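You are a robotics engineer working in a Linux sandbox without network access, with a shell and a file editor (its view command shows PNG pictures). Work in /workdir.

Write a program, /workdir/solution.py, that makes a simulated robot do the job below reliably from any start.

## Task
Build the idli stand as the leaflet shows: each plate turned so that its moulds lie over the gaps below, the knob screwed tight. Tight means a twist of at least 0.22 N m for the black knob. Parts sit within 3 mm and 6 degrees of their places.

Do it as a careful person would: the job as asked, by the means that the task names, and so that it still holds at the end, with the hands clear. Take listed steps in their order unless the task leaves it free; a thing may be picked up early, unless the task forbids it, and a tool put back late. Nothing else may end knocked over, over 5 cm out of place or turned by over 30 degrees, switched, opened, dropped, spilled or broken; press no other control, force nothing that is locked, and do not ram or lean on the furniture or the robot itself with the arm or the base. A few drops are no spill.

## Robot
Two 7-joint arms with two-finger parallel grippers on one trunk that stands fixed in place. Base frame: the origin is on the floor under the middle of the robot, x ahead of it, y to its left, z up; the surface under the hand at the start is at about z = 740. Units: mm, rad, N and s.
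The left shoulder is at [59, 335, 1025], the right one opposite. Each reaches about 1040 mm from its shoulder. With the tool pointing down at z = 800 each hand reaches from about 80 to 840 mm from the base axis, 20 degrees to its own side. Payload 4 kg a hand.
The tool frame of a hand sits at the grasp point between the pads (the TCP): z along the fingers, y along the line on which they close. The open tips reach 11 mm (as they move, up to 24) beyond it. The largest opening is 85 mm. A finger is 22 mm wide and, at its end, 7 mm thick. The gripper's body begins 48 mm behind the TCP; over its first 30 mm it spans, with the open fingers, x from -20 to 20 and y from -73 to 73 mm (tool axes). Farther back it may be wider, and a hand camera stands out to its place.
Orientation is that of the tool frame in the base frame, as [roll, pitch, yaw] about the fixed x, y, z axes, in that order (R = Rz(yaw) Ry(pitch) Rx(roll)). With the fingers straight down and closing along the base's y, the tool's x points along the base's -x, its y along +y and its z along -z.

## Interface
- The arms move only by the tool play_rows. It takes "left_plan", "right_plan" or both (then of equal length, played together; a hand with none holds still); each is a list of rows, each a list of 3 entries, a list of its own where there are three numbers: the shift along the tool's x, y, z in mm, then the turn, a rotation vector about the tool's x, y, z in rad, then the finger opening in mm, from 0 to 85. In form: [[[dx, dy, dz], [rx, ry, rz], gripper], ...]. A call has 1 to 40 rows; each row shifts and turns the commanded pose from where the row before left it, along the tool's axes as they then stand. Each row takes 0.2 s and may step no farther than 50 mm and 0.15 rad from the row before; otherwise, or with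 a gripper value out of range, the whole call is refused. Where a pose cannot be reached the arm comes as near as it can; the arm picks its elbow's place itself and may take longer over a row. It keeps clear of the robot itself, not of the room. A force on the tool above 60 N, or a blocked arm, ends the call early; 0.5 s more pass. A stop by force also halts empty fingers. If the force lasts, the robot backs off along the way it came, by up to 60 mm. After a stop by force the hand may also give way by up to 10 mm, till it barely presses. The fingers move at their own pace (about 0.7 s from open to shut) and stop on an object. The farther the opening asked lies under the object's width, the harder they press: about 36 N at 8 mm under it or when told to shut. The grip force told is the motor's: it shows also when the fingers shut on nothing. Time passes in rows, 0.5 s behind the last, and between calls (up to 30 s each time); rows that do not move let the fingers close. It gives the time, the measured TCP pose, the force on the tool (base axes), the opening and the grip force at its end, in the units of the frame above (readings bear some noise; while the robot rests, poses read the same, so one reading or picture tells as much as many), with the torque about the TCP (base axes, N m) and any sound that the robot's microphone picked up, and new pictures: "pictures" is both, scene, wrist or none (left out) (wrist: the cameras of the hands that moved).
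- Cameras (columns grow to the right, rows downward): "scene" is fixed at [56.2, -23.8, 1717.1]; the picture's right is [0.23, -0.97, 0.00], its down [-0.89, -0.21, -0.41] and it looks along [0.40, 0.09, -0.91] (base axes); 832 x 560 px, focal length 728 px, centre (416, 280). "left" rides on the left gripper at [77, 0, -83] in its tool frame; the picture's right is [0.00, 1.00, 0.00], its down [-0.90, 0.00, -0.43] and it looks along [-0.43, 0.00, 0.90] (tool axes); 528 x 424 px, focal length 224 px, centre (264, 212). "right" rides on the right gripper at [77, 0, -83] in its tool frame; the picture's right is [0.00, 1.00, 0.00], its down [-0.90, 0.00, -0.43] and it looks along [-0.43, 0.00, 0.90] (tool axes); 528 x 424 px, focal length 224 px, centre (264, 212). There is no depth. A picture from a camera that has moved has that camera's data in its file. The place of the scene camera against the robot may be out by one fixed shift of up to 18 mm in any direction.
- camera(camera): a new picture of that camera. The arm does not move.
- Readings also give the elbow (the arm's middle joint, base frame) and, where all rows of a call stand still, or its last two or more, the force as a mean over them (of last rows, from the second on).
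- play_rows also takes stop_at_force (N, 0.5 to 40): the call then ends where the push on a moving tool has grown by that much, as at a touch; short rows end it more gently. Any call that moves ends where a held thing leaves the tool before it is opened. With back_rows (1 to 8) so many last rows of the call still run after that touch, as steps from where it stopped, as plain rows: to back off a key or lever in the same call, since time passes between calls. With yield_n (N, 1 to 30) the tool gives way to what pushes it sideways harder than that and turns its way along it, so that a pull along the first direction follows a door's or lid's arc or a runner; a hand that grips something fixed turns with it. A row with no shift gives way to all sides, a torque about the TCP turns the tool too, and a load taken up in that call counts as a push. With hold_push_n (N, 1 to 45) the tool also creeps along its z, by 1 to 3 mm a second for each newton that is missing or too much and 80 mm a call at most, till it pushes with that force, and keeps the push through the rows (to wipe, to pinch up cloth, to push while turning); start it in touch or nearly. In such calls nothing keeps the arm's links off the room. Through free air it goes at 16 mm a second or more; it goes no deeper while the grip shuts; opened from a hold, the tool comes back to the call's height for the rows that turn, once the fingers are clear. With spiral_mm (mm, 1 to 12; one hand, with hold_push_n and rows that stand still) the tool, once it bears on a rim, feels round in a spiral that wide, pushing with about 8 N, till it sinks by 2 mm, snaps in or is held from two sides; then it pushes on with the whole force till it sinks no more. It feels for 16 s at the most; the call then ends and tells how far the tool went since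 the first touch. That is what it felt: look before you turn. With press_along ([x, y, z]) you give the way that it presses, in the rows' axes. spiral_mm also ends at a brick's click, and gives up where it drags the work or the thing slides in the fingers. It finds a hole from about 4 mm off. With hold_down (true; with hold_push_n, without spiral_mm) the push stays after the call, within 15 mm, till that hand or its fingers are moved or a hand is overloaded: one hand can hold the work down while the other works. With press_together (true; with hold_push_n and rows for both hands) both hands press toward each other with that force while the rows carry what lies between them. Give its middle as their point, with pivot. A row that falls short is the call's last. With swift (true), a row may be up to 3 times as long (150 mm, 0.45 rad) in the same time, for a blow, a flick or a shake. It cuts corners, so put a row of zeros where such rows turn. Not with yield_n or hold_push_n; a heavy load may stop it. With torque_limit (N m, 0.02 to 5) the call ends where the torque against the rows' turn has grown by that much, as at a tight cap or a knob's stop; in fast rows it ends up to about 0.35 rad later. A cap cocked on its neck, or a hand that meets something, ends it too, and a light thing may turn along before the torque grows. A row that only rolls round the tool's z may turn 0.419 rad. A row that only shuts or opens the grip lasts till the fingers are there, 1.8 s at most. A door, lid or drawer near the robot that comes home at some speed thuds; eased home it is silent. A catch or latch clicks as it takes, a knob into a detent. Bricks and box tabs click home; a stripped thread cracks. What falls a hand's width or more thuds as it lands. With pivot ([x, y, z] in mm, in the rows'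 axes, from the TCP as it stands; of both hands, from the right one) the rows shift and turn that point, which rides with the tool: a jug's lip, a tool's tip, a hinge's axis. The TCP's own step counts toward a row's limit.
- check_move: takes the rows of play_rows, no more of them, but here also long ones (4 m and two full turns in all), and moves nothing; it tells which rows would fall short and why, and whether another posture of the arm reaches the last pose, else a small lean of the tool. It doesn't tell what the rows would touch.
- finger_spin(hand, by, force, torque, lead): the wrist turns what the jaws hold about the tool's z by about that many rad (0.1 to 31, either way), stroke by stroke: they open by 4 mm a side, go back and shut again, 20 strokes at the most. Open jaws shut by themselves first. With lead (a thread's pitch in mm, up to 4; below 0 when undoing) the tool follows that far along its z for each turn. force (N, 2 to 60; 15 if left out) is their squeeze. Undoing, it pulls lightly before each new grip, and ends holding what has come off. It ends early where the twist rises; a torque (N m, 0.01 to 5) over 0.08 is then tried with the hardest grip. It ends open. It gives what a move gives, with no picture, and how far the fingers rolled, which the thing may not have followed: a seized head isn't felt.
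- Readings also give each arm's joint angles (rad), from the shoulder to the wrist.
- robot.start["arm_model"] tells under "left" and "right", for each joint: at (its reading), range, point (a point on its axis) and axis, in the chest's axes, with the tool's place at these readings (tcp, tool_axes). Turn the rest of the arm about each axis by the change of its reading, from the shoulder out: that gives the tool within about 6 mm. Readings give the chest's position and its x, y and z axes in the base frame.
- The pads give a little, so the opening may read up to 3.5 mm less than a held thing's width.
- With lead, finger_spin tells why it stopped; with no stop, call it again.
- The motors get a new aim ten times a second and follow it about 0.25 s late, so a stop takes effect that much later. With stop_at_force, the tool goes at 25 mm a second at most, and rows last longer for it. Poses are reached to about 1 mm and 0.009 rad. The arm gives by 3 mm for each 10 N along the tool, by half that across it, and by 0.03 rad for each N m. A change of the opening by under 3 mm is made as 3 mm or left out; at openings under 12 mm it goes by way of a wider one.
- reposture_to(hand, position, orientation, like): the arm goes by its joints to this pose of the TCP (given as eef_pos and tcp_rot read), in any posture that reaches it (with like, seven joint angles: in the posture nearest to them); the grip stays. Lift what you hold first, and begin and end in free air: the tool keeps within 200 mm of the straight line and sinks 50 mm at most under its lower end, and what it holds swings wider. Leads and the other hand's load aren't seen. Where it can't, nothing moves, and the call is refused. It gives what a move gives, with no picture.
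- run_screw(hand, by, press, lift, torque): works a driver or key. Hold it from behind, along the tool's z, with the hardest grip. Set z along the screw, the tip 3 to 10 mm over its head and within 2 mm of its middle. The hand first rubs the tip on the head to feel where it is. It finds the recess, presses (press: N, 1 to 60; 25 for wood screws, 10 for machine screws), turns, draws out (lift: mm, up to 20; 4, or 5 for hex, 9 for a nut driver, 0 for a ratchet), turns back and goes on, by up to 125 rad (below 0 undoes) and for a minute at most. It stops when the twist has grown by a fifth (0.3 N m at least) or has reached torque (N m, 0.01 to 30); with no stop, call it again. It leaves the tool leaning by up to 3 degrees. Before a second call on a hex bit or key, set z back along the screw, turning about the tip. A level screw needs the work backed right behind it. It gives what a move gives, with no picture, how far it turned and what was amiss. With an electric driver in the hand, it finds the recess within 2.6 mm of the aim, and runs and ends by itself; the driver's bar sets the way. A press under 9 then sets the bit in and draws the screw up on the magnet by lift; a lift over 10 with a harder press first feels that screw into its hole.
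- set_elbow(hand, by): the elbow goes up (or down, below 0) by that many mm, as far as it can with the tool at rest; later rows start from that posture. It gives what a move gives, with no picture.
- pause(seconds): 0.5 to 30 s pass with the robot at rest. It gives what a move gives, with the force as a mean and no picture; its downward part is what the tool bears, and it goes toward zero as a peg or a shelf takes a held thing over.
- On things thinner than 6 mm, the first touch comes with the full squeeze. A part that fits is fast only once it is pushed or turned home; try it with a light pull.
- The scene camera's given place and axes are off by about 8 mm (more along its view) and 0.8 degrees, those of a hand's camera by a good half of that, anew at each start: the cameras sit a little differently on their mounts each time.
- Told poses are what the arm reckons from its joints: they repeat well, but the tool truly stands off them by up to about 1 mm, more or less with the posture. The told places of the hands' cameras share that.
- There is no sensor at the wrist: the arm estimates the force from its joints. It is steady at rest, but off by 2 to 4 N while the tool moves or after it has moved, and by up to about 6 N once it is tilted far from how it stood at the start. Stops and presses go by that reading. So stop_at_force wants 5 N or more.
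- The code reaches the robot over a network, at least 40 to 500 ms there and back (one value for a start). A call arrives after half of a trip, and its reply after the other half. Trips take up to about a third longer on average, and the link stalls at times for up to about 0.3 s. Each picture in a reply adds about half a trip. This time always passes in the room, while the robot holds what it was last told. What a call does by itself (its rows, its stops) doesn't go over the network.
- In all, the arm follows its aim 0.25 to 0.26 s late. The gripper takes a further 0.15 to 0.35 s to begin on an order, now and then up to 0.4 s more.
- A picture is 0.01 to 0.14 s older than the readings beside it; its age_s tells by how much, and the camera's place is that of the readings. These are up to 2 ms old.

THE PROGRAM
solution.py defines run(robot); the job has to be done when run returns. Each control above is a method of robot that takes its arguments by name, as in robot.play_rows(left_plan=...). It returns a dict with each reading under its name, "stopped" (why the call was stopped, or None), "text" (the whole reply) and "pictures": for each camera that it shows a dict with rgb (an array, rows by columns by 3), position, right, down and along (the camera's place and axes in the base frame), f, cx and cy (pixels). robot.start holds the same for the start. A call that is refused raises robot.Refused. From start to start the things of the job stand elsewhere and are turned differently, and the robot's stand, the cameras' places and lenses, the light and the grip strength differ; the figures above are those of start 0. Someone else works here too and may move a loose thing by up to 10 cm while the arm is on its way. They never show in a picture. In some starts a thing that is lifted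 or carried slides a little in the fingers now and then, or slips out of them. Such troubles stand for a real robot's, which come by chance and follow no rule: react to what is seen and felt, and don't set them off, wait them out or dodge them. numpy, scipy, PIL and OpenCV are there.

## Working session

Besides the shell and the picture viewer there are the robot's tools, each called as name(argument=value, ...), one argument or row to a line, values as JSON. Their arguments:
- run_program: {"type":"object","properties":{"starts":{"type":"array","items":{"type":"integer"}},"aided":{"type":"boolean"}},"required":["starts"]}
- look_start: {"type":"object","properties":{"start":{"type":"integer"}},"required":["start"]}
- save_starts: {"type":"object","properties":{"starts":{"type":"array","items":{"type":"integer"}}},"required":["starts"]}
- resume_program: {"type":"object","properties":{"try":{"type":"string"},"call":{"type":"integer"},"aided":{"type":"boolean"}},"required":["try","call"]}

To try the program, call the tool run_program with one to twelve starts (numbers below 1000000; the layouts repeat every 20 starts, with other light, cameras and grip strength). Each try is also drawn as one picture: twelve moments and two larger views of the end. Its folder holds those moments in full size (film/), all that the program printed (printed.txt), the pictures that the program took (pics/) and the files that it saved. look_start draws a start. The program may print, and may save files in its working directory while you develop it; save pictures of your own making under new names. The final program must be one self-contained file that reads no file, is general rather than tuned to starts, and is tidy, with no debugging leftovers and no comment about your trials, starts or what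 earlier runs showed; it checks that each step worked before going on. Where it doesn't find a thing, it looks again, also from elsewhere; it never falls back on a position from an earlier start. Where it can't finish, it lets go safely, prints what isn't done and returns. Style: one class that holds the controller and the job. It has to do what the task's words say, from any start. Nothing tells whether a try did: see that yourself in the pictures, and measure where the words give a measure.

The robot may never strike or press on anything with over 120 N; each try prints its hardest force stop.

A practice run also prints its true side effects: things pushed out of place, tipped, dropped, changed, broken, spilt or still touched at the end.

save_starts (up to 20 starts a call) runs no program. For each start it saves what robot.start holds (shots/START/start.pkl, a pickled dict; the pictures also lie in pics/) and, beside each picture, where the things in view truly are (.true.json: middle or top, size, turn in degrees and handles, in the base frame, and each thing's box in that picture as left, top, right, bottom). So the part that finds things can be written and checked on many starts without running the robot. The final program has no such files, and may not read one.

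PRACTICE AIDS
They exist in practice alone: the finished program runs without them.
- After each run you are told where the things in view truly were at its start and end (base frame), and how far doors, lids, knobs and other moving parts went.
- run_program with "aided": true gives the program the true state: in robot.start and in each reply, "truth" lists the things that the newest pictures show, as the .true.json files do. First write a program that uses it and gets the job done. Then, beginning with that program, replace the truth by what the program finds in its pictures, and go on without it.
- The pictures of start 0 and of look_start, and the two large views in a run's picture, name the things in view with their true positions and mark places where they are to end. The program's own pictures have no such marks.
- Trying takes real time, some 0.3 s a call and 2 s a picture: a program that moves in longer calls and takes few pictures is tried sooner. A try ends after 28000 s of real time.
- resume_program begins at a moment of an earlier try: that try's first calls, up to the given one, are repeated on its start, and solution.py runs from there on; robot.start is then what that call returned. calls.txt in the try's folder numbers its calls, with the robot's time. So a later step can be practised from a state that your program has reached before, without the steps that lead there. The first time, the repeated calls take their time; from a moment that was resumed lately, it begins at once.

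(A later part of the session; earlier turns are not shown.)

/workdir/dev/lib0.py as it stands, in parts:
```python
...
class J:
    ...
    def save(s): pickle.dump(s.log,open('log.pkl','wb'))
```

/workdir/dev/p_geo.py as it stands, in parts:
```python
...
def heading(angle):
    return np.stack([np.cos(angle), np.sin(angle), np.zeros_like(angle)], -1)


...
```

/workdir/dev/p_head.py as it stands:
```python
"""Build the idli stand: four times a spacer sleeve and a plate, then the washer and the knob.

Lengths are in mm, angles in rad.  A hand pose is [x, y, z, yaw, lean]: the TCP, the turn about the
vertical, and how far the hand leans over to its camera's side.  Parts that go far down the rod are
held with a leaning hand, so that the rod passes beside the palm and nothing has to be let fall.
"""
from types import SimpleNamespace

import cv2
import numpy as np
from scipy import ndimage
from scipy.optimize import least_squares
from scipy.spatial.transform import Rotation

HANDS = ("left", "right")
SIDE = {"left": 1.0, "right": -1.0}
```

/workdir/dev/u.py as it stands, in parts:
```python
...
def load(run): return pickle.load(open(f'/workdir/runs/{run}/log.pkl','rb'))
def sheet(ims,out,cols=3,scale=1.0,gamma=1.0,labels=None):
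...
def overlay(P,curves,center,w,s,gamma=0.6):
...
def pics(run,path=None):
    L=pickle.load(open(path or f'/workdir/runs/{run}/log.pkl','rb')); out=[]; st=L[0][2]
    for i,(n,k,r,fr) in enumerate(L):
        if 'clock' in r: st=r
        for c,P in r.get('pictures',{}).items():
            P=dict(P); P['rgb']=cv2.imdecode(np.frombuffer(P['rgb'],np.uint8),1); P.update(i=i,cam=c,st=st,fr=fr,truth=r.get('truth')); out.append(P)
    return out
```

```bash
cd /workdir/dev; cut -c1-200 ../runs/009_start0/printed.txt
```

```text
clock: 394.9
left_eef_pos: [467.9, 336.6, 999.9]
left_tcp_rot: [-3.136, 0.199, 2.74]
left_ft_force: [-1.1, 0.6, 1.3]
left_ft_torque: [-0.08, 0.01, 0.02]
left_finger_gap: 38.0
left_grasp_force: 0.1
left_joint angles: [-1.065, 0.658, -1.571, 1.824, 0.724, 1.178, 2.866]
left_elbow: [172.1, 556.0, 1362.1]
right_eef_pos: [499.8, -14.9, 1009.8]
right_tcp_rot: [-3.14, -0.001, 2.838]
right_ft_force: [0.2, 0.2, -1.9]
right_ft_torque: [-0.09, -0.05, 0.0]
right_finger_gap: 48.9
right_grasp_force: 0.1
right_joint angles: [0.302, 0.667, -0.642, 1.147, 0.382, 1.443, 1.953]
right_elbow: [307.9, -260.0, 1357.8]
chest position: [-0.1, 0.1, 1024.7]
chest axes: [[1.0, 0.0, 0.0], [0.0, 1.0, 0.0], [0.0, 0.0, 1.0]]
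shut 398.8 [501.4, -14.7, 932.2] -21.6 Fz -0.5 Tz 0.09 gap 33.5 ([501.0, -15.0, 911.0], -67.0) -132.0 None  
push 0 399.6 [501.4, -14.7, 932.2] -21.6 Fz -0.5 Tz 0.08 gap 33.5 ([501.0, -15.0, 911.0], -67.0) -132.0 None  
turn 401.7 [500.9, -15.4, 932.3] -67.1 Fz -1.7 Tz 0.04 gap 33.5 ([501.0, -15.0, 911.0], -113.0) -132.0 None  
turn 403.8 [500.6, -14.4, 932.1] -111.9 Fz -1.0 Tz 0.08 gap 33.5 ([501.0, -14.0, 911.0], -158.0) -133.0 None  
turn 405.8 [502.1, -15.4, 932.0] -156.9 Fz -1.5 Tz 0.03 gap 33.5 ([503.0, -16.0, 910.0], 157.0) -137.0 None  
turn 407.9 [501.8, -15.0, 931.9] 158.1 Fz 0.5 Tz 0.08 gap 33.5 ([503.0, -17.0, 910.0], 112.0) -137.0 None  
open 409.1 [501.2, -15.1, 932.6] 158.1 Fz -1.5 Tz 0.02 gap 49.9 ([503.0, -17.0, 910.0], 112.0) -137.0 None  
shut 416.2 [503.6, -16.3, 932.4] -22.9 Fz 0.5 Tz 0.03 gap 33.5 ([503.0, -17.0, 910.0], 112.0) -137.0 None  
push 0 417.2 [503.6, -16.3, 932.4] -22.9 Fz 0.6 Tz 0.02 gap 33.5 ([503.0, -17.0, 910.0], 112.0) -137.0 None  
turn 419.2 [503.2, -16.6, 932.3] -67.7 Fz -0.1 Tz -0.03 gap 33.5 ([503.0, -17.0, 910.0], 67.0) -137.0 None  
turn 421.3 [502.8, -16.7, 932.2] -112.8 Fz 2.2 Tz 0.02 gap 33.5 ([503.0, -17.0, 910.0], 22.0) -137.0 None  
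turn 423.4 [504.1, -17.2, 932.0] -157.9 Fz -1.2 Tz 0.0 gap 33.5 ([505.0, -18.0, 910.0], -23.0) -140.0 None  
turn 425.4 [503.8, -16.8, 931.8] 157.2 Fz 0.9 Tz -0.05 gap 33.5 ([505.0, -18.0, 910.0], -68.0) -141.0 None  
open 426.6 [503.8, -16.8, 931.8] 157.2 Fz 0.8 Tz -0.01 gap 49.9 ([505.0, -18.0, 910.0], -68.0) -141.0 None  
shut 434.4 [505.6, -18.2, 932.0] -22.8 Fz -1.2 Tz -0.02 gap 33.5 ([505.0, -18.0, 910.0], -68.0) -141.0 None  
push 2 435.3 [505.7, -18.1, 932.0] -22.8 Fz 2.3 Tz -0.02 gap 33.5 ([505.0, -18.0, 910.0], -68.0) -141.0 None  
turn 437.3 [505.2, -18.9, 932.0] -67.9 Fz 4.4 Tz 0.1 gap 33.5 ([505.0, -18.0, 910.0], -113.0) -141.0 None  
turn 439.4 [504.7, -17.4, 932.0] -112.8 Fz 3.0 Tz 0.05 gap 33.5 ([505.0, -17.0, 910.0], -158.0) -142.0 None  
turn 441.5 [506.2, -17.1, 931.6] -157.7 Fz 3.8 Tz 0.12 gap 33.5 ([508.0, -18.0, 909.0], 157.0) -145.0 None  
turn 443.6 [506.4, -17.9, 931.6] 157.3 Fz 3.0 Tz 0.16 gap 33.5 ([508.0, -20.0, 909.0], 112.0) -147.0 None  
open 444.8 [505.5, -18.4, 930.2] 157.2 Fz 0.9 Tz 0.03 gap 49.9 ([508.0, -20.0, 909.0], 112.0) -147.0 None  
shut 452.6 [508.8, -19.2, 930.3] -23.0 Fz -0.4 Tz 0.02 gap 33.5 ([508.0, -20.0, 909.0], 112.0) -147.0 None  
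push 2 453.5 [508.7, -19.2, 930.3] -23.1 Fz 2.3 Tz 0.04 gap 33.5 ([508.0, -20.0, 909.0], 112.0) -147.0 None  
turn 454.8 [508.4, -20.5, 930.4] -37.6 Fz 3.7 Tz 0.13 gap 33.5 ([508.0, -20.0, 909.0], 98.0) -157.0 None  
turn 456.0 [508.5, -20.6, 930.4] -52.6 Fz 3.3 Tz 0.18 gap 33.5 ([508.0, -20.0, 909.0], 83.0) -168.0 None  
turn 457.2 [508.5, -20.3, 930.3] -67.6 Fz 3.3 Tz 0.37 gap 33.5 ([508.0, -20.0, 909.0], 68.0) 179.0 None  
turn 458.5 [508.7, -20.1, 930.3] -82.6 Fz 4.2 Tz 0.24 gap 33.5 ([509.0, -19.0, 909.0], 53.0) 167.0 None  
turn 459.7 [508.2, -19.3, 930.3] -97.8 Fz 5.0 Tz 0.18 gap 33.5 ([509.0, -19.0, 909.0], 38.0) 152.0 None  
turn 461.0 [508.9, -20.2, 930.4] -112.8 Fz 2.4 Tz 0.13 gap 33.5 ([510.0, -20.0, 909.0], 23.0) 138.0 None  
turn 462.3 [508.1, -19.5, 930.2] -127.9 Fz 3.9 Tz 0.14 gap 33.5 ([509.0, -19.0, 909.0], 8.0) 124.0 None  
turn 463.5 [508.7, -19.9, 930.1] -142.8 Fz 3.4 Tz 0.27 gap 33.5 ([510.0, -20.0, 909.0], -7.0) 110.0 None  
turn 464.8 [509.2, -20.6, 929.9] -157.8 Fz 3.4 Tz 0.14 gap 33.5 ([511.0, -21.0, 909.0], -22.0) 95.0 None  
turn 466.1 [508.8, -20.3, 929.9] -172.8 Fz 4.2 Tz 0.24 gap 33.5 ([510.0, -21.0, 909.0], -37.0) 81.0 None  
turn 467.3 [508.8, -19.8, 930.2] 172.2 Fz 2.7 Tz 0.15 gap 33.5 ([510.0, -21.0, 909.0], -52.0) 67.0 None  
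turn 468.6 [508.6, -19.6, 930.2] 157.4 Fz 3.6 Tz 0.24 gap 33.5 ([510.0, -21.0, 909.0], -66.0) 52.0 None  
open 470.4 [508.5, -19.6, 930.1] 157.2 Fz -1.0 Tz -0.04 gap 49.9 ([510.0, -21.0, 909.0], -67.0) 52.0 None  
shut 477.7 [510.8, -20.9, 930.9] -22.0 Fz 0.6 Tz 0.05 gap 33.5 ([510.0, -21.0, 909.0], -67.0) 52.0 None  
push 2 478.6 [510.8, -20.9, 930.9] -22.0 Fz 4.0 Tz 0.04 gap 33.5 ([510.0, -21.0, 909.0], -67.0) 52.0 None  
turn 479.9 [511.0, -20.7, 930.9] -36.9 Fz 2.5 Tz 0.14 gap 33.5 ([510.0, -21.0, 909.0], -81.0) 38.0 None  
turn 481.1 [510.9, -21.0, 930.9] -52.0 Fz 2.1 Tz 0.17 gap 33.5 ([510.0, -21.0, 909.0], -96.0) 23.0 None  
turn 482.3 [511.0, -21.4, 930.9] -67.0 Fz 4.5 Tz 0.26 gap 33.5 ([511.0, -21.0, 909.0], -111.0) 8.0 None  
turn 483.6 [511.2, -21.0, 930.8] -81.7 Fz 3.0 Tz 0.19 gap 33.5 ([511.0, -20.0, 909.0], -126.0) -6.0 None  
turn 484.8 [510.7, -20.9, 930.8] -96.7 Fz 3.9 Tz 0.13 gap 33.5 ([511.0, -20.0, 909.0], -141.0) -20.0 None  
turn 486.1 [510.8, -20.9, 930.8] -111.9 Fz 5.3 Tz 0.22 gap 33.5 ([512.0, -20.0, 909.0], -156.0) -35.0 None  
turn 487.3 [510.7, -21.0, 930.7] -126.8 Fz 4.5 Tz 0.13 gap 33.5 ([512.0, -21.0, 909.0], -171.0) -50.0 None  
turn 488.6 [510.8, -20.9, 930.7] -141.9 Fz 5.1 Tz 0.12 gap 33.5 ([512.0, -21.0, 909.0], 174.0) -64.0 None  
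turn 489.9 [511.1, -20.7, 930.7] -156.9 Fz 6.0 Tz 0.25 gap 33.5 ([513.0, -21.0, 909.0], 159.0) -79.0 None  
turn 491.2 [510.7, -21.3, 930.6] -171.6 Fz 4.7 Tz 0.17 gap 33.5 ([512.0, -22.0, 909.0], 145.0) -93.0 None  
turn 492.6 [511.6, -22.3, 930.6] 173.1 Fz 5.2 Tz 0.1 gap 33.5 ([513.0, -23.0, 909.0], 130.0) -108.0 None  
turn 493.8 [511.2, -21.3, 930.6] 158.1 Fz 3.1 Tz 0.1 gap 33.5 ([513.0, -23.0, 909.0], 115.0) -123.0 None  
open 495.7 [511.2, -21.4, 930.4] 158.0 Fz -2.3 Tz -0.03 gap 49.9 ([513.0, -23.0, 909.0], 115.0) -123.0 None  
shut 503.5 [513.8, -22.8, 931.7] -20.2 Fz -0.9 Tz 0.03 gap 33.5 ([513.0, -23.0, 909.0], 115.0) -123.0 None  
push 4 504.4 [513.8, -22.8, 931.7] -20.2 Fz 5.6 Tz 0.03 gap 33.5 ([513.0, -23.0, 909.0], 115.0) -123.0 None  
turn 506.0 [514.1, -21.8, 931.9] -34.7 Fz 6.3 Tz 0.24 gap 33.5 ([513.0, -22.0, 909.0], 100.0) -136.0 None  
turn 507.3 [514.1, -22.3, 931.8] -49.9 Fz 5.3 Tz 0.23 gap 33.5 ([513.0, -22.0, 909.0], 85.0) -151.0 None  
turn 508.6 [513.8, -21.8, 931.7] -64.5 Fz 5.6 Tz 0.36 gap 33.5 ([514.0, -22.0, 909.0], 71.0) -165.0 None  
turn 509.8 [513.9, -22.0, 931.7] -79.6 Fz 8.7 Tz 0.28 gap 33.5 ([514.0, -22.0, 909.0], 56.0) -180.0 None  
turn 511.0 [513.9, -22.6, 931.7] -94.6 Fz 8.3 Tz 0.17 gap 33.5 ([514.0, -22.0, 909.0], 41.0) 166.0 None  
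turn 512.3 [514.9, -22.6, 931.8] -109.6 Fz 5.0 Tz 0.31 gap 33.5 ([516.0, -22.0, 909.0], 26.0) 151.0 None  
turn 513.6 [514.5, -22.7, 931.7] -124.9 Fz 6.5 Tz 0.21 gap 33.5 ([515.0, -22.0, 909.0], 11.0) 136.0 None  
turn 514.8 [514.4, -22.4, 931.7] -139.8 Fz 6.8 Tz 0.25 gap 33.5 ([516.0, -22.0, 909.0], -4.0) 122.0 None  
turn 516.4 [514.1, -22.7, 931.5] -154.5 Fz 5.7 Tz 0.26 gap 33.5 ([515.0, -23.0, 909.0], -19.0) 108.0 None  
turn 517.6 [514.4, -22.6, 931.5] -169.6 Fz 5.8 Tz 0.22 gap 33.5 ([516.0, -23.0, 909.0], -34.0) 93.0 None  
turn 518.9 [514.1, -23.2, 931.4] 175.3 Fz 5.0 Tz 0.17 gap 33.5 ([516.0, -24.0, 909.0], -48.0) 79.0 None  
turn 520.1 [514.0, -21.6, 931.2] 160.3 Fz 6.2 Tz 0.16 gap 33.5 ([516.0, -23.0, 909.0], -63.0) 64.0 None  
open 521.8 [513.9, -21.7, 931.1] 160.3 Fz -1.0 Tz 0.01 gap 49.9 ([516.0, -23.0, 909.0], -63.0) 64.0 None  
shut 529.5 [516.6, -23.1, 932.4] -18.0 Fz -0.3 Tz 0.01 gap 33.5 ([516.0, -23.0, 909.0], -63.0) 64.0 None  
push 4 530.5 [516.6, -23.1, 932.4] -17.9 Fz 6.3 Tz 0.02 gap 33.5 ([516.0, -23.0, 909.0], -63.0) 64.0 None  
turn 531.7 [516.9, -22.3, 932.3] -32.7 Fz 4.5 Tz 0.18 gap 33.5 ([516.0, -22.0, 909.0], -78.0) 50.0 None  
turn 533.0 [517.0, -22.3, 932.3] -47.8 Fz 5.0 Tz 0.32 gap 33.5 ([516.0, -22.0, 909.0], -93.0) 35.0 None  
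turn 534.2 [517.1, -22.8, 932.2] -62.6 Fz 4.1 Tz 0.29 gap 33.5 ([517.0, -22.0, 909.0], -108.0) 21.0 None  
turn 535.5 [517.0, -22.3, 932.1] -77.9 Fz 3.4 Tz 0.21 gap 33.5 ([517.0, -22.0, 909.0], -123.0) 6.0 None  
turn 536.7 [516.6, -22.6, 932.0] -92.7 Fz 4.7 Tz 0.07 gap 33.5 ([517.0, -22.0, 909.0], -137.0) -9.0 None  
turn 538.0 [516.6, -21.9, 932.0] -107.6 Fz 2.8 Tz 0.22 gap 33.5 ([517.0, -22.0, 909.0], -152.0) -23.0 None  
turn 539.2 [517.0, -22.1, 931.9] -122.9 Fz 1.9 Tz 0.22 gap 33.5 ([518.0, -22.0, 909.0], -167.0) -38.0 None  
turn 540.5 [516.9, -22.4, 931.9] -137.9 Fz 4.3 Tz 0.13 gap 33.5 ([518.0, -22.0, 909.0], 178.0) -53.0 None  
turn 541.7 [517.0, -22.3, 931.8] -152.6 Fz 6.0 Tz 0.22 gap 33.5 ([518.0, -23.0, 909.0], 163.0) -67.0 None  
turn 543.0 [517.1, -22.4, 931.8] -168.1 Fz 4.2 Tz 0.16 gap 33.5 ([519.0, -23.0, 909.0], 148.0) -82.0 None  
turn 544.2 [517.6, -22.2, 931.6] 177.5 Fz 4.6 Tz 0.15 gap 33.5 ([519.0, -23.0, 909.0], 134.0) -97.0 None  
turn 545.5 [517.2, -22.6, 931.6] 162.4 Fz 6.3 Tz 0.18 gap 33.5 ([519.0, -24.0, 909.0], 119.0) -111.0 None  
open 547.1 [517.1, -22.7, 931.4] 162.4 Fz 0.6 Tz -0.02 gap 49.9 ([519.0, -24.0, 909.0], 119.0) -111.0 None  
shut 554.9 [519.4, -23.4, 933.8] -16.0 Fz 0.0 Tz 0.07 gap 33.5 ([519.0, -24.0, 909.0], 119.0) -111.0 None  
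push 6 555.8 [519.4, -23.4, 933.8] -16.0 Fz 9.7 Tz 0.07 gap 33.5 ([519.0, -24.0, 909.0], 119.0) -111.0 None  
turn 557.5 [520.2, -22.6, 933.7] -30.5 Fz 8.0 Tz 0.24 gap 33.5 ([520.0, -23.0, 909.0], 104.0) -125.0 None  
turn 558.7 [520.4, -22.1, 933.5] -45.6 Fz 8.7 Tz 0.28 gap 33.5 ([520.0, -22.0, 909.0], 89.0) -140.0 None  
turn 559.9 [519.9, -22.1, 933.3] -60.7 Fz 6.7 Tz 0.18 gap 33.5 ([520.0, -22.0, 909.0], 75.0) -154.0 None  
turn 561.2 [520.2, -22.3, 933.2] -75.7 Fz 6.3 Tz 0.33 gap 33.5 ([520.0, -22.0, 909.0], 60.0) -169.0 None  
turn 562.4 [520.3, -22.7, 932.9] -90.8 Fz 8.2 Tz 0.28 gap 33.5 ([520.0, -22.0, 909.0], 45.0) 177.0 None  
turn 563.7 [520.1, -23.2, 932.8] -105.8 Fz 5.8 Tz 0.21 gap 33.5 ([521.0, -23.0, 909.0], 30.0) 162.0 None  
turn 564.9 [520.3, -23.0, 932.6] -120.7 Fz 7.2 Tz 0.38 gap 33.5 ([521.0, -23.0, 909.0], 15.0) 147.0 None  
turn 566.2 [520.4, -23.1, 932.5] -135.6 Fz 7.6 Tz 0.3 gap 33.5 ([521.0, -23.0, 909.0], 0.0) 133.0 None  
turn 567.4 [520.1, -23.0, 932.3] -150.7 Fz 6.9 Tz 0.27 gap 33.5 ([522.0, -23.0, 909.0], -15.0) 118.0 None  
turn 568.7 [519.8, -22.6, 932.2] -165.8 Fz 5.0 Tz 0.25 gap 33.5 ([521.0, -23.0, 909.0], -30.0) 104.0 None  
turn 569.9 [519.9, -22.3, 932.0] 179.4 Fz 7.1 Tz 0.29 gap 33.5 ([521.0, -23.0, 909.0], -44.0) 89.0 None  
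turn 571.1 [520.1, -22.8, 931.9] 164.3 Fz 6.3 Tz 0.38 gap 33.5 ([521.0, -24.0, 909.0], -59.0) 74.0 None  
open 572.8 [520.1, -22.9, 932.0] 164.3 Fz -0.3 Tz 0.12 gap 49.9 ([521.0, -24.0, 909.0], -59.0) 74.0 None  
end 574.0 [519.3, -24.2, 988.1] 163.9 Fz -2.6 Tz 0.06 gap 49.9 ([521.0, -24.0, 909.0], -59.0) 74.0 None  
```

```bash
cd /workdir/dev; cat > c1.py <<'EOF'
from u import *
ims=[];lab=[]
for s in range(20):
    st=pickle.load(open(f'/workdir/shots/{s}/start.pkl','rb'))
    for c in ('left','right'):
        rgb=cv2.GaussianBlur(st['pictures'][c]['rgb'].astype(np.float32),(0,0),1.0)
        l=np.log(rgb+8)
        q=l[...,1]-0.7*l[...,0]-0.3*l[...,2]
        t=np.percentile(q[:240],65)
        bright=rgb[:,:,0]>np.percentile(rgb[:,:,0],95)
        print(s,c[0],round(t,3),round(np.median(q[bright]),3),np.round(np.median(rgb[:240][q[:240]>t],0)),end=' | ')
        if s in (0,4,7,8,11,13) : ims.append(np.clip((t-q)/0.25*255,0,255).astype(np.uint8)); lab.append(f'{s}{c}')
    print()
sheet(ims,'o1.png',3,1.0,labels=lab)
EOF
python c1.py
```

```text
0 l 0.167 0.016 [ 84. 102.  85.] | 0 r 0.177 0.024 [ 89. 111.  94.] | 
1 l 0.174 0.019 [ 93. 115. 100.] | 1 r 0.171 0.017 [ 95. 118. 103.] | 
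2 l 0.178 0.024 [ 92. 116. 103.] | 2 r 0.174 0.022 [ 96. 119. 103.] | 
3 l 0.15 -0.005 [ 94. 110.  92.] | 3 r 0.144 0.004 [110. 129. 110.] | 
4 l 0.143 -0.001 [105. 123. 104.] | 4 r 0.141 -0.001 [100. 117.  98.] | 
5 l 0.141 -0.0 [131. 152. 126.] | 5 r 0.151 0.003 [117. 142. 122.] | 
6 l 0.171 0.011 [112. 137. 117.] | 6 r 0.155 0.006 [110. 131. 110.] | 
7 l 0.17 0.02 [ 96. 120. 106.] | 7 r 0.164 0.014 [ 87. 107.  93.] | 
8 l 0.175 0.026 [101. 127. 113.] | 8 r 0.165 0.021 [109. 137. 126.] | 
9 l 0.181 0.025 [ 85. 105.  89.] | 9 r 0.183 0.031 [ 82. 102.  85.] | 
10 l 0.199 0.038 [102. 132. 115.] | 10 r 0.172 0.019 [113. 142. 124.] | 
11 l 0.18 0.033 [ 92. 117. 103.] | 11 r 0.176 0.036 [ 95. 121. 111.] | 
12 l 0.172 0.021 [ 86. 105.  89.] | 12 r 0.175 0.022 [ 85. 106.  92.] | 
13 l 0.149 0.0 [103. 124. 108.] | 13 r 0.151 0.0 [ 97. 119. 107.] | 
14 l 0.157 0.006 [ 87. 108.  99.] | 14 r 0.164 0.013 [ 88. 111. 103.] | 
15 l 0.163 0.019 [ 99. 123. 110.] | 15 r 0.166 0.018 [ 96. 118. 103.] | 
16 l 0.17 0.023 [ 88. 113. 106.] | 16 r 0.165 0.02 [ 92. 118. 110.] | 
17 l 0.16 0.011 [79. 95. 80.] | 17 r 0.16 0.016 [ 91. 112.  99.] | 
18 l 0.184 0.03 [ 91. 117. 106.] | 18 r 0.205 0.06 [ 97. 131. 122.] | 
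19 l 0.174 0.02 [ 79. 101.  92.] | 19 r 0.163 0.017 [ 85. 107.  98.] | 
```

View /workdir/dev/o1.png

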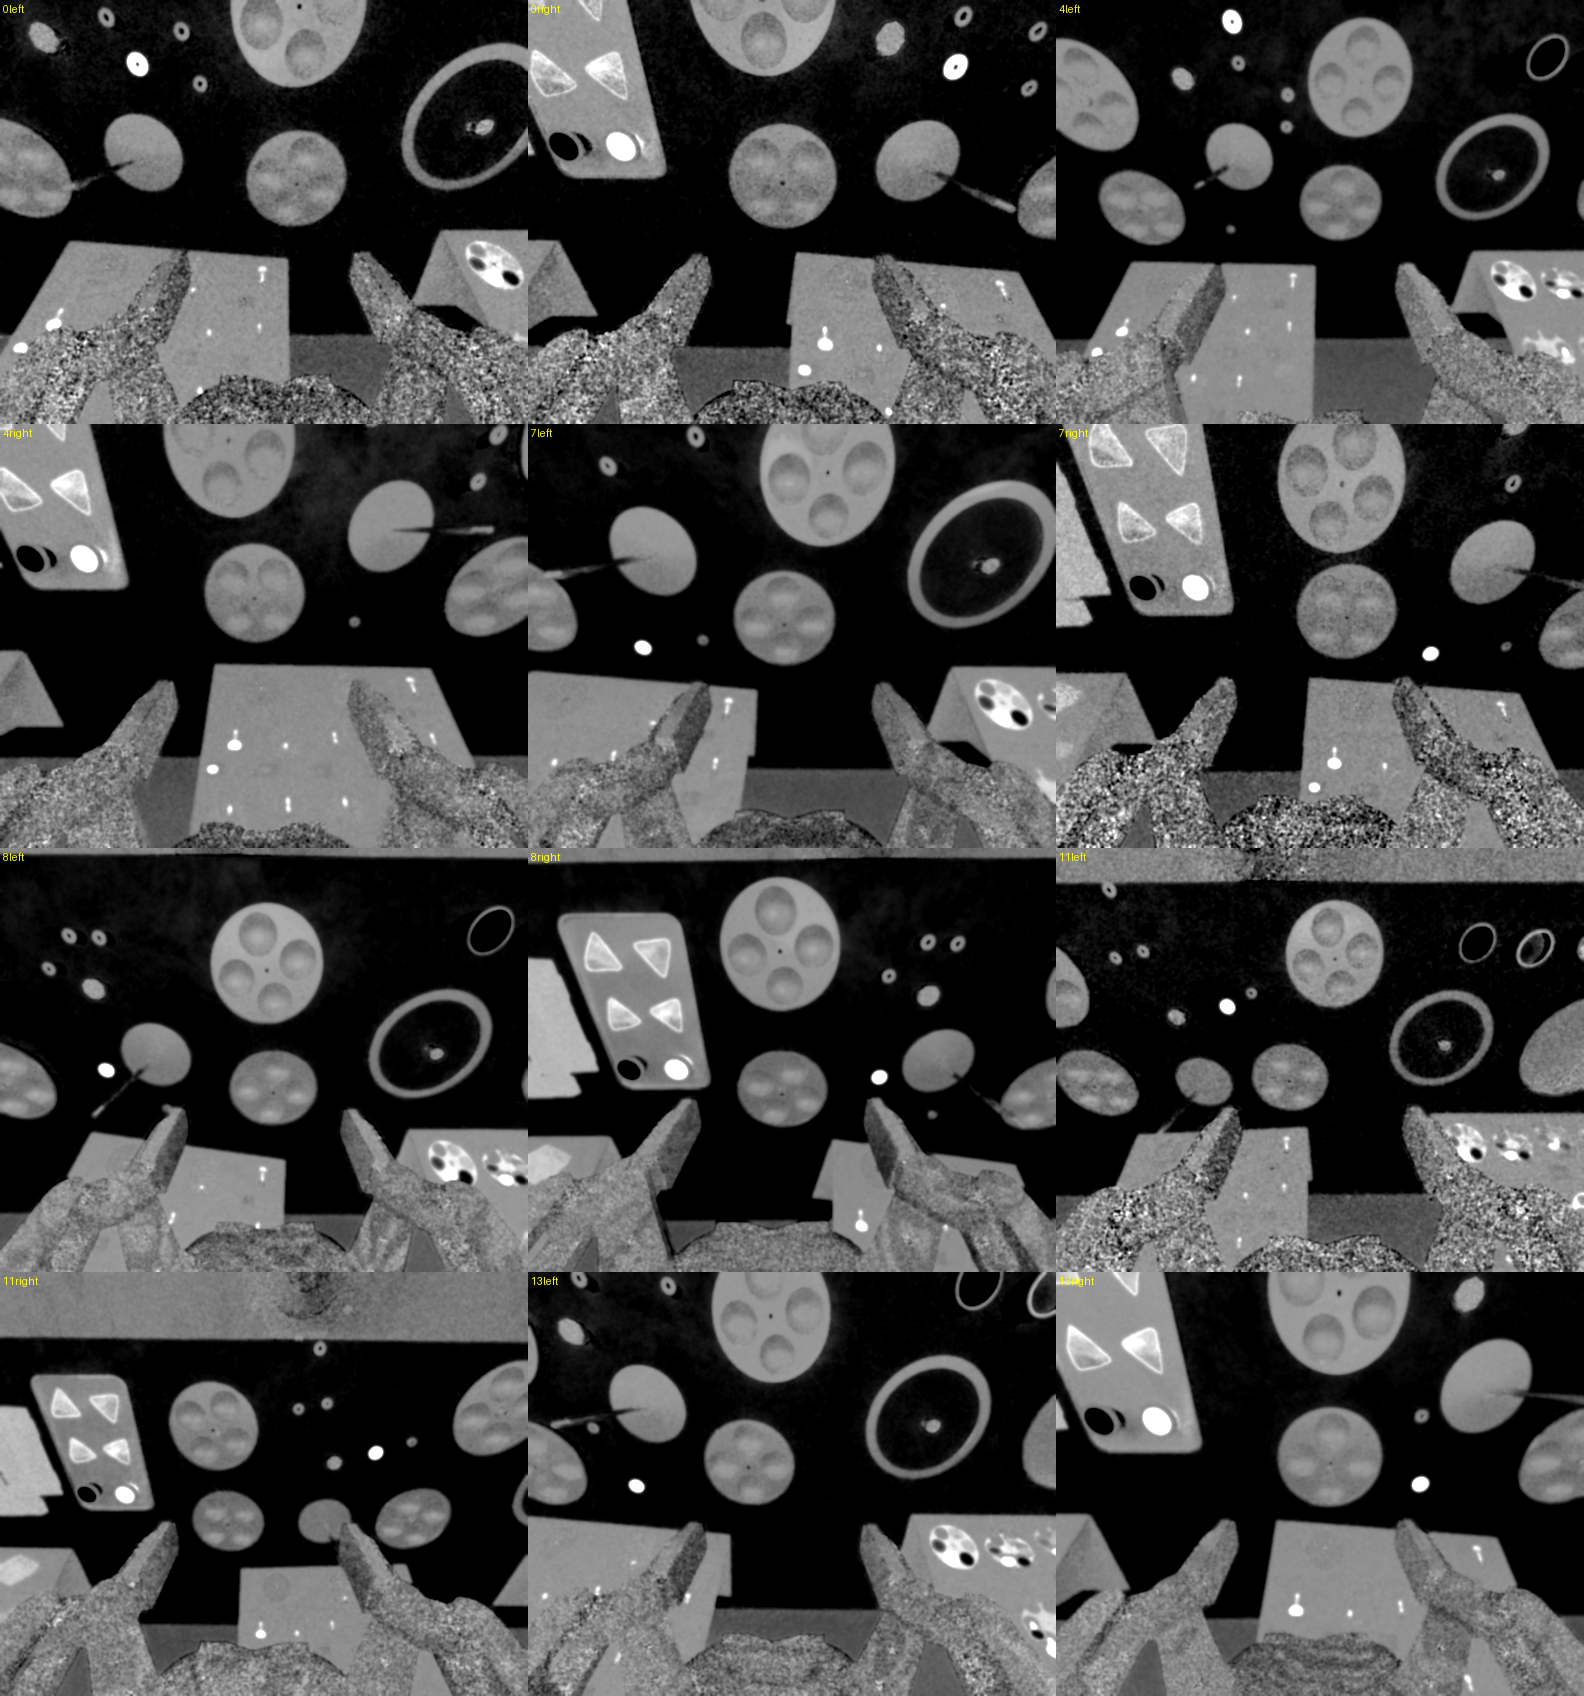

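```bash
cd /workdir/dev; cat > c2.py <<'EOF'
from u import *
P=pics('006_start0')
def crop(k,c,w,s=None):
    p=P[k]; return overlay(p,[],np.array(c,float),w,int(200/w),0.6)
ims=[crop(95,(362,-89,760),40),crop(96,(362,-89,760),50),crop(85,(362,-89,760),50),crop(93,(362,-89,760),40),
crop(85,(386,7,742),40),crop(86,(386,7,742),40),crop(5,(410,94,752),40),crop(6,(410,94,752),40),
crop(45,(341,-10,752),40),crop(47,(341,-10,752),40),crop(9,(508,-12,745),100),crop(3,(508,-12,745),66)]
sheet(ims,'o1.png',4)
EOF
python c2.py
```

```text
(no output)
```

View /workdir/dev/o1.png

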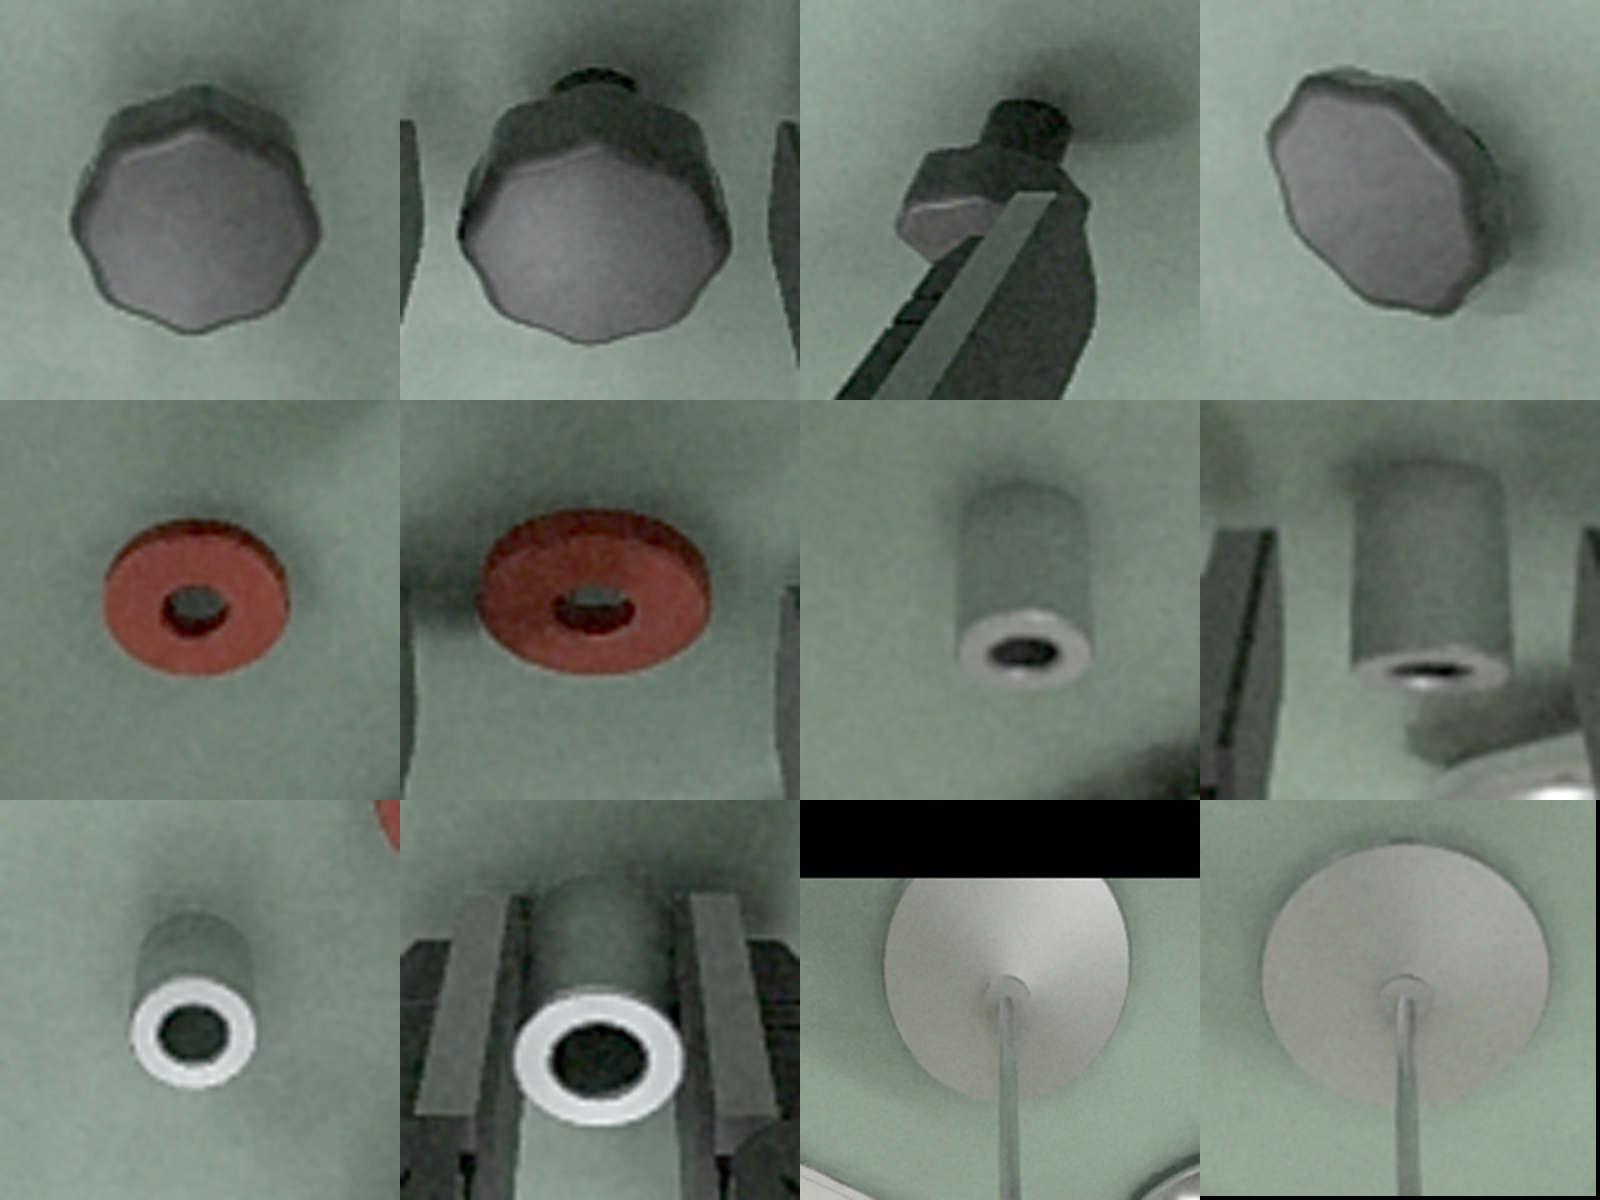

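```bash
cd /workdir/dev; cat > p_vis.py <<'EOF'

# ----------------------------------------------------------------------------------------- parts

LIGHT, TINT = 0, 1
NEAR, ALL, FAR = -1, 0, 1


def arc(radius, height, channel, sign, count, side=ALL, centre=(0, 0, 0), lobe=0.0):
    """A level circle on a part, as rows: point, outward way, channel, sign of the outward slope, side."""
    angles = np.arange(count) * 2 * np.pi / count
    points = centre + heading(angles) * (radius + lobe * np.cos(8 * angles))[:, None] + [0, 0, height]
    return np.c_[points, heading(angles), np.tile([channel, sign, side], (count, 1))]


def plate_outline():
    quarters = np.arange(4) * np.pi / 2
    moulds = [arc(28.2, 14.3, LIGHT, 0, 40, centre=45.9 * heading(turn)) for turn in quarters]
    holes = [arc(2.3, 14.3, LIGHT, 0, 8, centre=radius * heading(turn + np.pi / 4 + aside))
             for turn in quarters for radius, aside in ((60, 0), (69, -0.11), (69, 0.11))]
    return np.vstack([arc(79.5, 17.5, TINT, -1, 120), *moulds, *holes])


# radius and height; top: the level of the face seen from above; period: the turn that leaves it alike;
# width: where it is gripped; tips: the fingertips' height in that grip; under: the level that it rests
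# on when on the rod; sure: the least match of its outline that counts as having seen it.
PARTS = {
    "foot": SimpleNamespace(radius=60, height=12, top=5, period=0, sure=0.3, outline=arc(60, 5, TINT, -1, 120)),
    "sleeve": SimpleNamespace(radius=9, height=22, top=22, period=0, sure=0.4, width=18, tips=4, under=0,
                              outline=np.vstack([arc(4.7, 22, LIGHT, 1, 32), arc(9, 22, TINT, -1, 32)])),
    "plate": SimpleNamespace(radius=80, height=24.6, top=17, period=np.pi / 2, sure=0.4, width=22, tips=15.6,
                             under=12.4, outline=plate_outline()),
    "washer": SimpleNamespace(radius=13, height=5, top=4, period=0, sure=0.4, width=26, tips=1, under=0,
                              outline=np.vstack([arc(13, 5, TINT, -1, 48, FAR), arc(13, 0, TINT, -1, 48, NEAR),
                                                 arc(5.2, 5, TINT, 1, 24)])),
    "knob": SimpleNamespace(radius=17, height=31, top=28, period=np.pi / 4, sure=0.4, width=34, tips=12, under=0,
                            outline=np.vstack([arc(16.2, 30, LIGHT, 1, 64, FAR, lobe=0.8),
                                               arc(16.2, 17, LIGHT, 1, 64, NEAR, lobe=0.8)])),
}

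# ---------------------------------------------------------------------------------------- vision


def make_view(picture):
    """A picture with its camera and with the slopes of its brightness and of its tint."""
    rgb = picture["rgb"].astype(np.float32)
    light = cv2.GaussianBlur(rgb @ np.float32([0.5, 0.35, 0.15]), (0, 0), 0.7) / 3.0
    tint = cv2.GaussianBlur(rgb @ np.float32([0.7, -1.0, 0.3]), (0, 0), 1.2)
    return SimpleNamespace(rgb=rgb, slopes=np.dstack([*np.gradient(light)[::-1], *np.gradient(tint)[::-1]]),
                           position=np.array(picture["position"], float), f=picture["f"],
                           axes=np.column_stack([picture["right"], picture["down"], picture["along"]]),
                           centre=np.array([picture["cx"], picture["cy"]]) - 0.5)


def remounted(view, mount):
    """The view with its camera shifted and turned by the mount's error."""
    return SimpleNamespace(**{**vars(view), "position": view.position + view.axes @ mount[:3],
                              "axes": view.axes @ Rotation.from_rotvec(mount[3:]).as_matrix()})


def project(view, points):
    local = (points - view.position) @ view.axes
    return view.centre + view.f * local[..., :2] / np.maximum(local[..., 2:], 1.0)


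def sample(image, pixels, outside=0.0):
    return cv2.remap(image, pixels.astype(np.float32), None, cv2.INTER_CUBIC, borderValue=outside)


def placed(points, place):
    """Points of a part in the room.  Its place is [x, y, z of its underside, yaw, tilt about x, about y]."""
    turn = Rotation.from_rotvec([place[4], place[5], 0]) * Rotation.from_rotvec([0, 0, place[3]])
    return points @ turn.as_matrix().T + place[:3]


def outline_in(view, kind, place):
    """The rows of a part's outline that a view should show, and their outward ways in the picture."""
    rows = PARTS[kind].outline
    points = placed(rows[:, :3], place)
    outward = placed(rows[:, :3] + rows[:, 3:6], place) - points
    pixels = project(view, points)
    along = project(view, points + np.cross([0, 0, 0.1], outward)) - pixels
    ways = along[:, ::-1] * [-1, 1] / np.maximum(np.linalg.norm(along, axis=1, keepdims=True), 1e-9)
    shown = ((rows[:, 8] * (outward * (points - view.position))[:, :2].sum(1) >= 0)
             & (np.abs(pixels - view.centre) < view.centre - 3).all(1))
    return rows[shown], ways[shown]


def edge_slopes(view, rows, ways, pixels):
    """The slope across the outline, and the whole slope, at several pixels for each of its rows."""
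    slopes = sample(view.slopes, pixels)
    slopes = np.where(rows[:, 6:7] == LIGHT, slopes[..., :2], slopes[..., 2:])
    across = (slopes * ways).sum(-1)
    return np.where(rows[:, 7] == 0, np.abs(across), across * rows[:, 7]), np.linalg.norm(slopes, axis=-1)


def outline_match(view, kind, place, shifts=np.zeros((1, 3))):
    """How well the picture's edges follow the outline, up to 1, for each shift of the place."""
    rows, ways = outline_in(view, kind, place)
    if len(rows) < len(PARTS[kind].outline) / 4:
        return np.zeros(len(shifts))
    across, whole = edge_slopes(view, rows, ways, project(view, placed(rows[:, :3], place) + shifts[:, None]))
    agreed = across * np.abs(across) / (whole ** 2 + 1)
    return np.where(rows[:, 7] == 0, 1.5 * agreed - 0.5 * whole ** 2 / (whole ** 2 + 1), agreed).mean(1)


def nearest_edges(view, kind, place, reach):
    """For the outline's points: the strongest edge across it within so many pixels."""
    rows, ways = outline_in(view, kind, place)
    steps = np.linspace(-reach, reach, 41)
    pixels = project(view, placed(rows[:, :3], place)) + steps[:, None, None] * ways
    across, whole = edge_slopes(view, rows, ways, pixels)
    best = across.argmax(0), np.arange(len(rows))
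    good = (best[0] % 40 > 0) & (across[best] > np.maximum(0.7, 0.8 * whole[best]))
    return rows[good, :3], ways[good], pixels[best][good]


def edge_misses(view, edges, place):
    points, ways, pixels = edges
    return ((project(view, placed(points, place)) - pixels) * ways).sum(1)


def locate(view, kind, guess, reach, free=(0, 1, 3)):
    """Fit a part's outline near a guessed place.  Gives its place, or None if it is not there."""
    part, place, free = PARTS[kind], np.array(guess, float), list(free)
    for span in (reach, 3.0):
        steps = np.linspace(-span, span, 2 * int(min(span / 0.75, 40)) + 1)
        shifts = np.stack(np.meshgrid(steps, steps, 0), -1).reshape(-1, 3)
        place[:3] += shifts[outline_match(view, kind, place, shifts).argmax()]
        if part.period:
            turned = place + np.outer(np.linspace(-0.5, 0.5, 61) * part.period, np.eye(6)[3])
            place = max(turned, key=lambda option: outline_match(view, kind, option)[0])
    if outline_match(view, kind, place)[0] <= 0:
        return None
    for pixels in (2.5, 1.5, 1.5):
        edges, pick = nearest_edges(view, kind, place, pixels), np.eye(6)[free] * PLACE_UNITS
        step = least_squares(lambda x: np.r_[edge_misses(view, edges, place + x @ pick), 0.03 * x],
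                             np.zeros(len(free)), loss="cauchy", f_scale=0.4).x
        place = place + step @ pick
    return place if outline_match(view, kind, place)[0] >= part.sure else None


def fit_mount(views, mount, places):
    """The camera's mount and the plate's place that explain several views of one plate, and the pixel error."""
    place = np.mean(places, axis=0)
    for _ in range(3):
        edges = [nearest_edges(remounted(view, mount), "plate", near, 1.5) for view, near in zip(views, places)]

        def misses(x):
            seen = [edge_misses(remounted(view, x[:6]), found, np.r_[x[6:], 0, 0]) for view, found in zip(views, edges)]
            return np.concatenate([*seen, x[:6] * [0.05, 0.05, 0.05, 30, 30, 30]])

        fit = least_squares(misses, np.r_[mount, place[:4]], x_scale="jac", loss="soft_l1", f_scale=0.3)
        mount, place = fit.x[:6], np.r_[fit.x[6:], 0, 0]
        places = [place] * len(views)
    return mount, place, np.median(np.abs(fit.fun))
EOF
sed -i 's/^NEAR, ALL, FAR = -1, 0, 1$/NEAR, ALL, FAR = -1, 0, 1\nPLACE_UNITS = np.array([1, 1, 1, 0.02, 0.02, 0.02])/' p_vis.py
cat > v.py <<'EOF'
import pickle,time,sys
from u import pics,sheet,load
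src=''.join(open('/workdir/dev/'+f).read() for f in ('p_head.py','p_geo.py','p_vis.py')); exec(src)
np.set_printoptions(suppress=True,linewidth=200,precision=2)
KIND={'spacer sleeve':'sleeve','idli plate':'plate','red washer':'washer','black knob':'knob','idli stand foot':'foot'}
def show(view,kind,place,w=None,size=400):
    rows,ways=outline_in(view,kind,place); px=project(view,placed(rows[:,:3],place))
    if len(px)==0: return np.zeros((size,size,3),np.uint8)
    c=np.round((px.max(0)+px.min(0))/2).astype(int); w=w or int((px.max(0)-px.min(0)).max()*.6+12)
    im=cv2.copyMakeBorder(view.rgb,400,400,400,400,0)[c[1]-w+400:c[1]+w+400,c[0]-w+400:c[0]+w+400]
    s=size/(2*w); im=cv2.resize((255*(im/255.)**.65).astype(np.uint8),(size,size),interpolation=cv2.INTER_CUBIC)
    for p in (px-c+w+.5)*s-.5: cv2.circle(im,tuple(int(round(v)) for v in p),1,(255,255,0),-1)
    return im
EOF
cat > c3.py <<'EOF'
from v import *
l=load('004_start0'); V=[make_view(x[2]) for x in l]
t=time.time(); pl=[locate(v,'plate',[333,221,740,0.3,0,0],15) for v in V[:10]]; print(time.time()-t)
for v,p in zip(V,pl): print(p, None if p is None else outline_match(v,'plate',p), v.position)
ok=[i for i in range(10) if pl[i] is not None]
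t=time.time(); m,p,e=fit_mount([V[i] for i in ok],np.zeros(6),[pl[i] for i in ok]); print(time.time()-t)
print(m[:3],m[3:]*1000,p,np.degrees(p[3]),e); e0=np.load('e0.npy'); print(e0[:3],e0[3:6]*1000,e0[8:12])
for sub in ([0,2,4,6,8],[1,3,5,7,9]):
    m2,p2,e=fit_mount([V[i] for i in sub],np.zeros(6),[pl[i] for i in sub]); print(m2[:3],m2[3:]*1000,p2,e)
np.save('m0.npy',m)
sheet([show(remounted(V[i],m),'plate',p,size=500) for i in range(6)],'o1.png',3)
EOF
python c3.py
```

```text
1.1077160835266113
[330.73 224.28 740.     0.27   0.     0.  ] [0.85] [255.4 220.4 982.8]
[331.01 224.1  740.     0.27   0.     0.  ] [0.77] [255.7 221.5 912.7]
[331.2  224.01 740.     0.27   0.     0.  ] [0.63] [254.8 220.5 872.7]
[329.24 221.82 740.     0.27   0.     0.  ] [0.64] [291.7 156.1 883.4]
[329.98 218.76 740.     0.27   0.     0.  ] [0.68] [364.6 151.4 882.6]
[329.56 221.7  740.     0.27   0.     0.  ] [0.58] [278.8 138.3 866.6]
[330.12 222.75 740.     0.28   0.     0.  ] [0.48] [242.1 169.6 855.4]
[330.35 223.14 740.     0.27   0.     0.  ] [0.54] [241.3 170.9 855.3]
[334.15 224.29 740.     0.27   0.     0.  ] [0.61] [278.1 276.7 882.9]
[333.86 224.04 740.     0.27   0.     0.  ] [0.69] [265.9 290.5 869.5]
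0.13331389427185059
[-2.75  0.89 -1.13] [-3.35 -3.22  1.66] [332.2  220.83 740.2    0.26   0.     0.  ] 15.129242164887705 0.3077816204626727
[-2.8   1.07 -1.03] [-2.04 -2.86  2.24] [332.26 220.88 754.5    1.83]
[-2.77  0.65 -0.42] [-3.   -3.01  2.64] [332.17 220.86 739.47   0.26   0.     0.  ] 0.29994964873987773
[-2.62  0.73 -1.27] [-4.34 -4.23  1.79] [332.23 220.77 740.32   0.26   0.     0.  ] 0.29620226277528916
```

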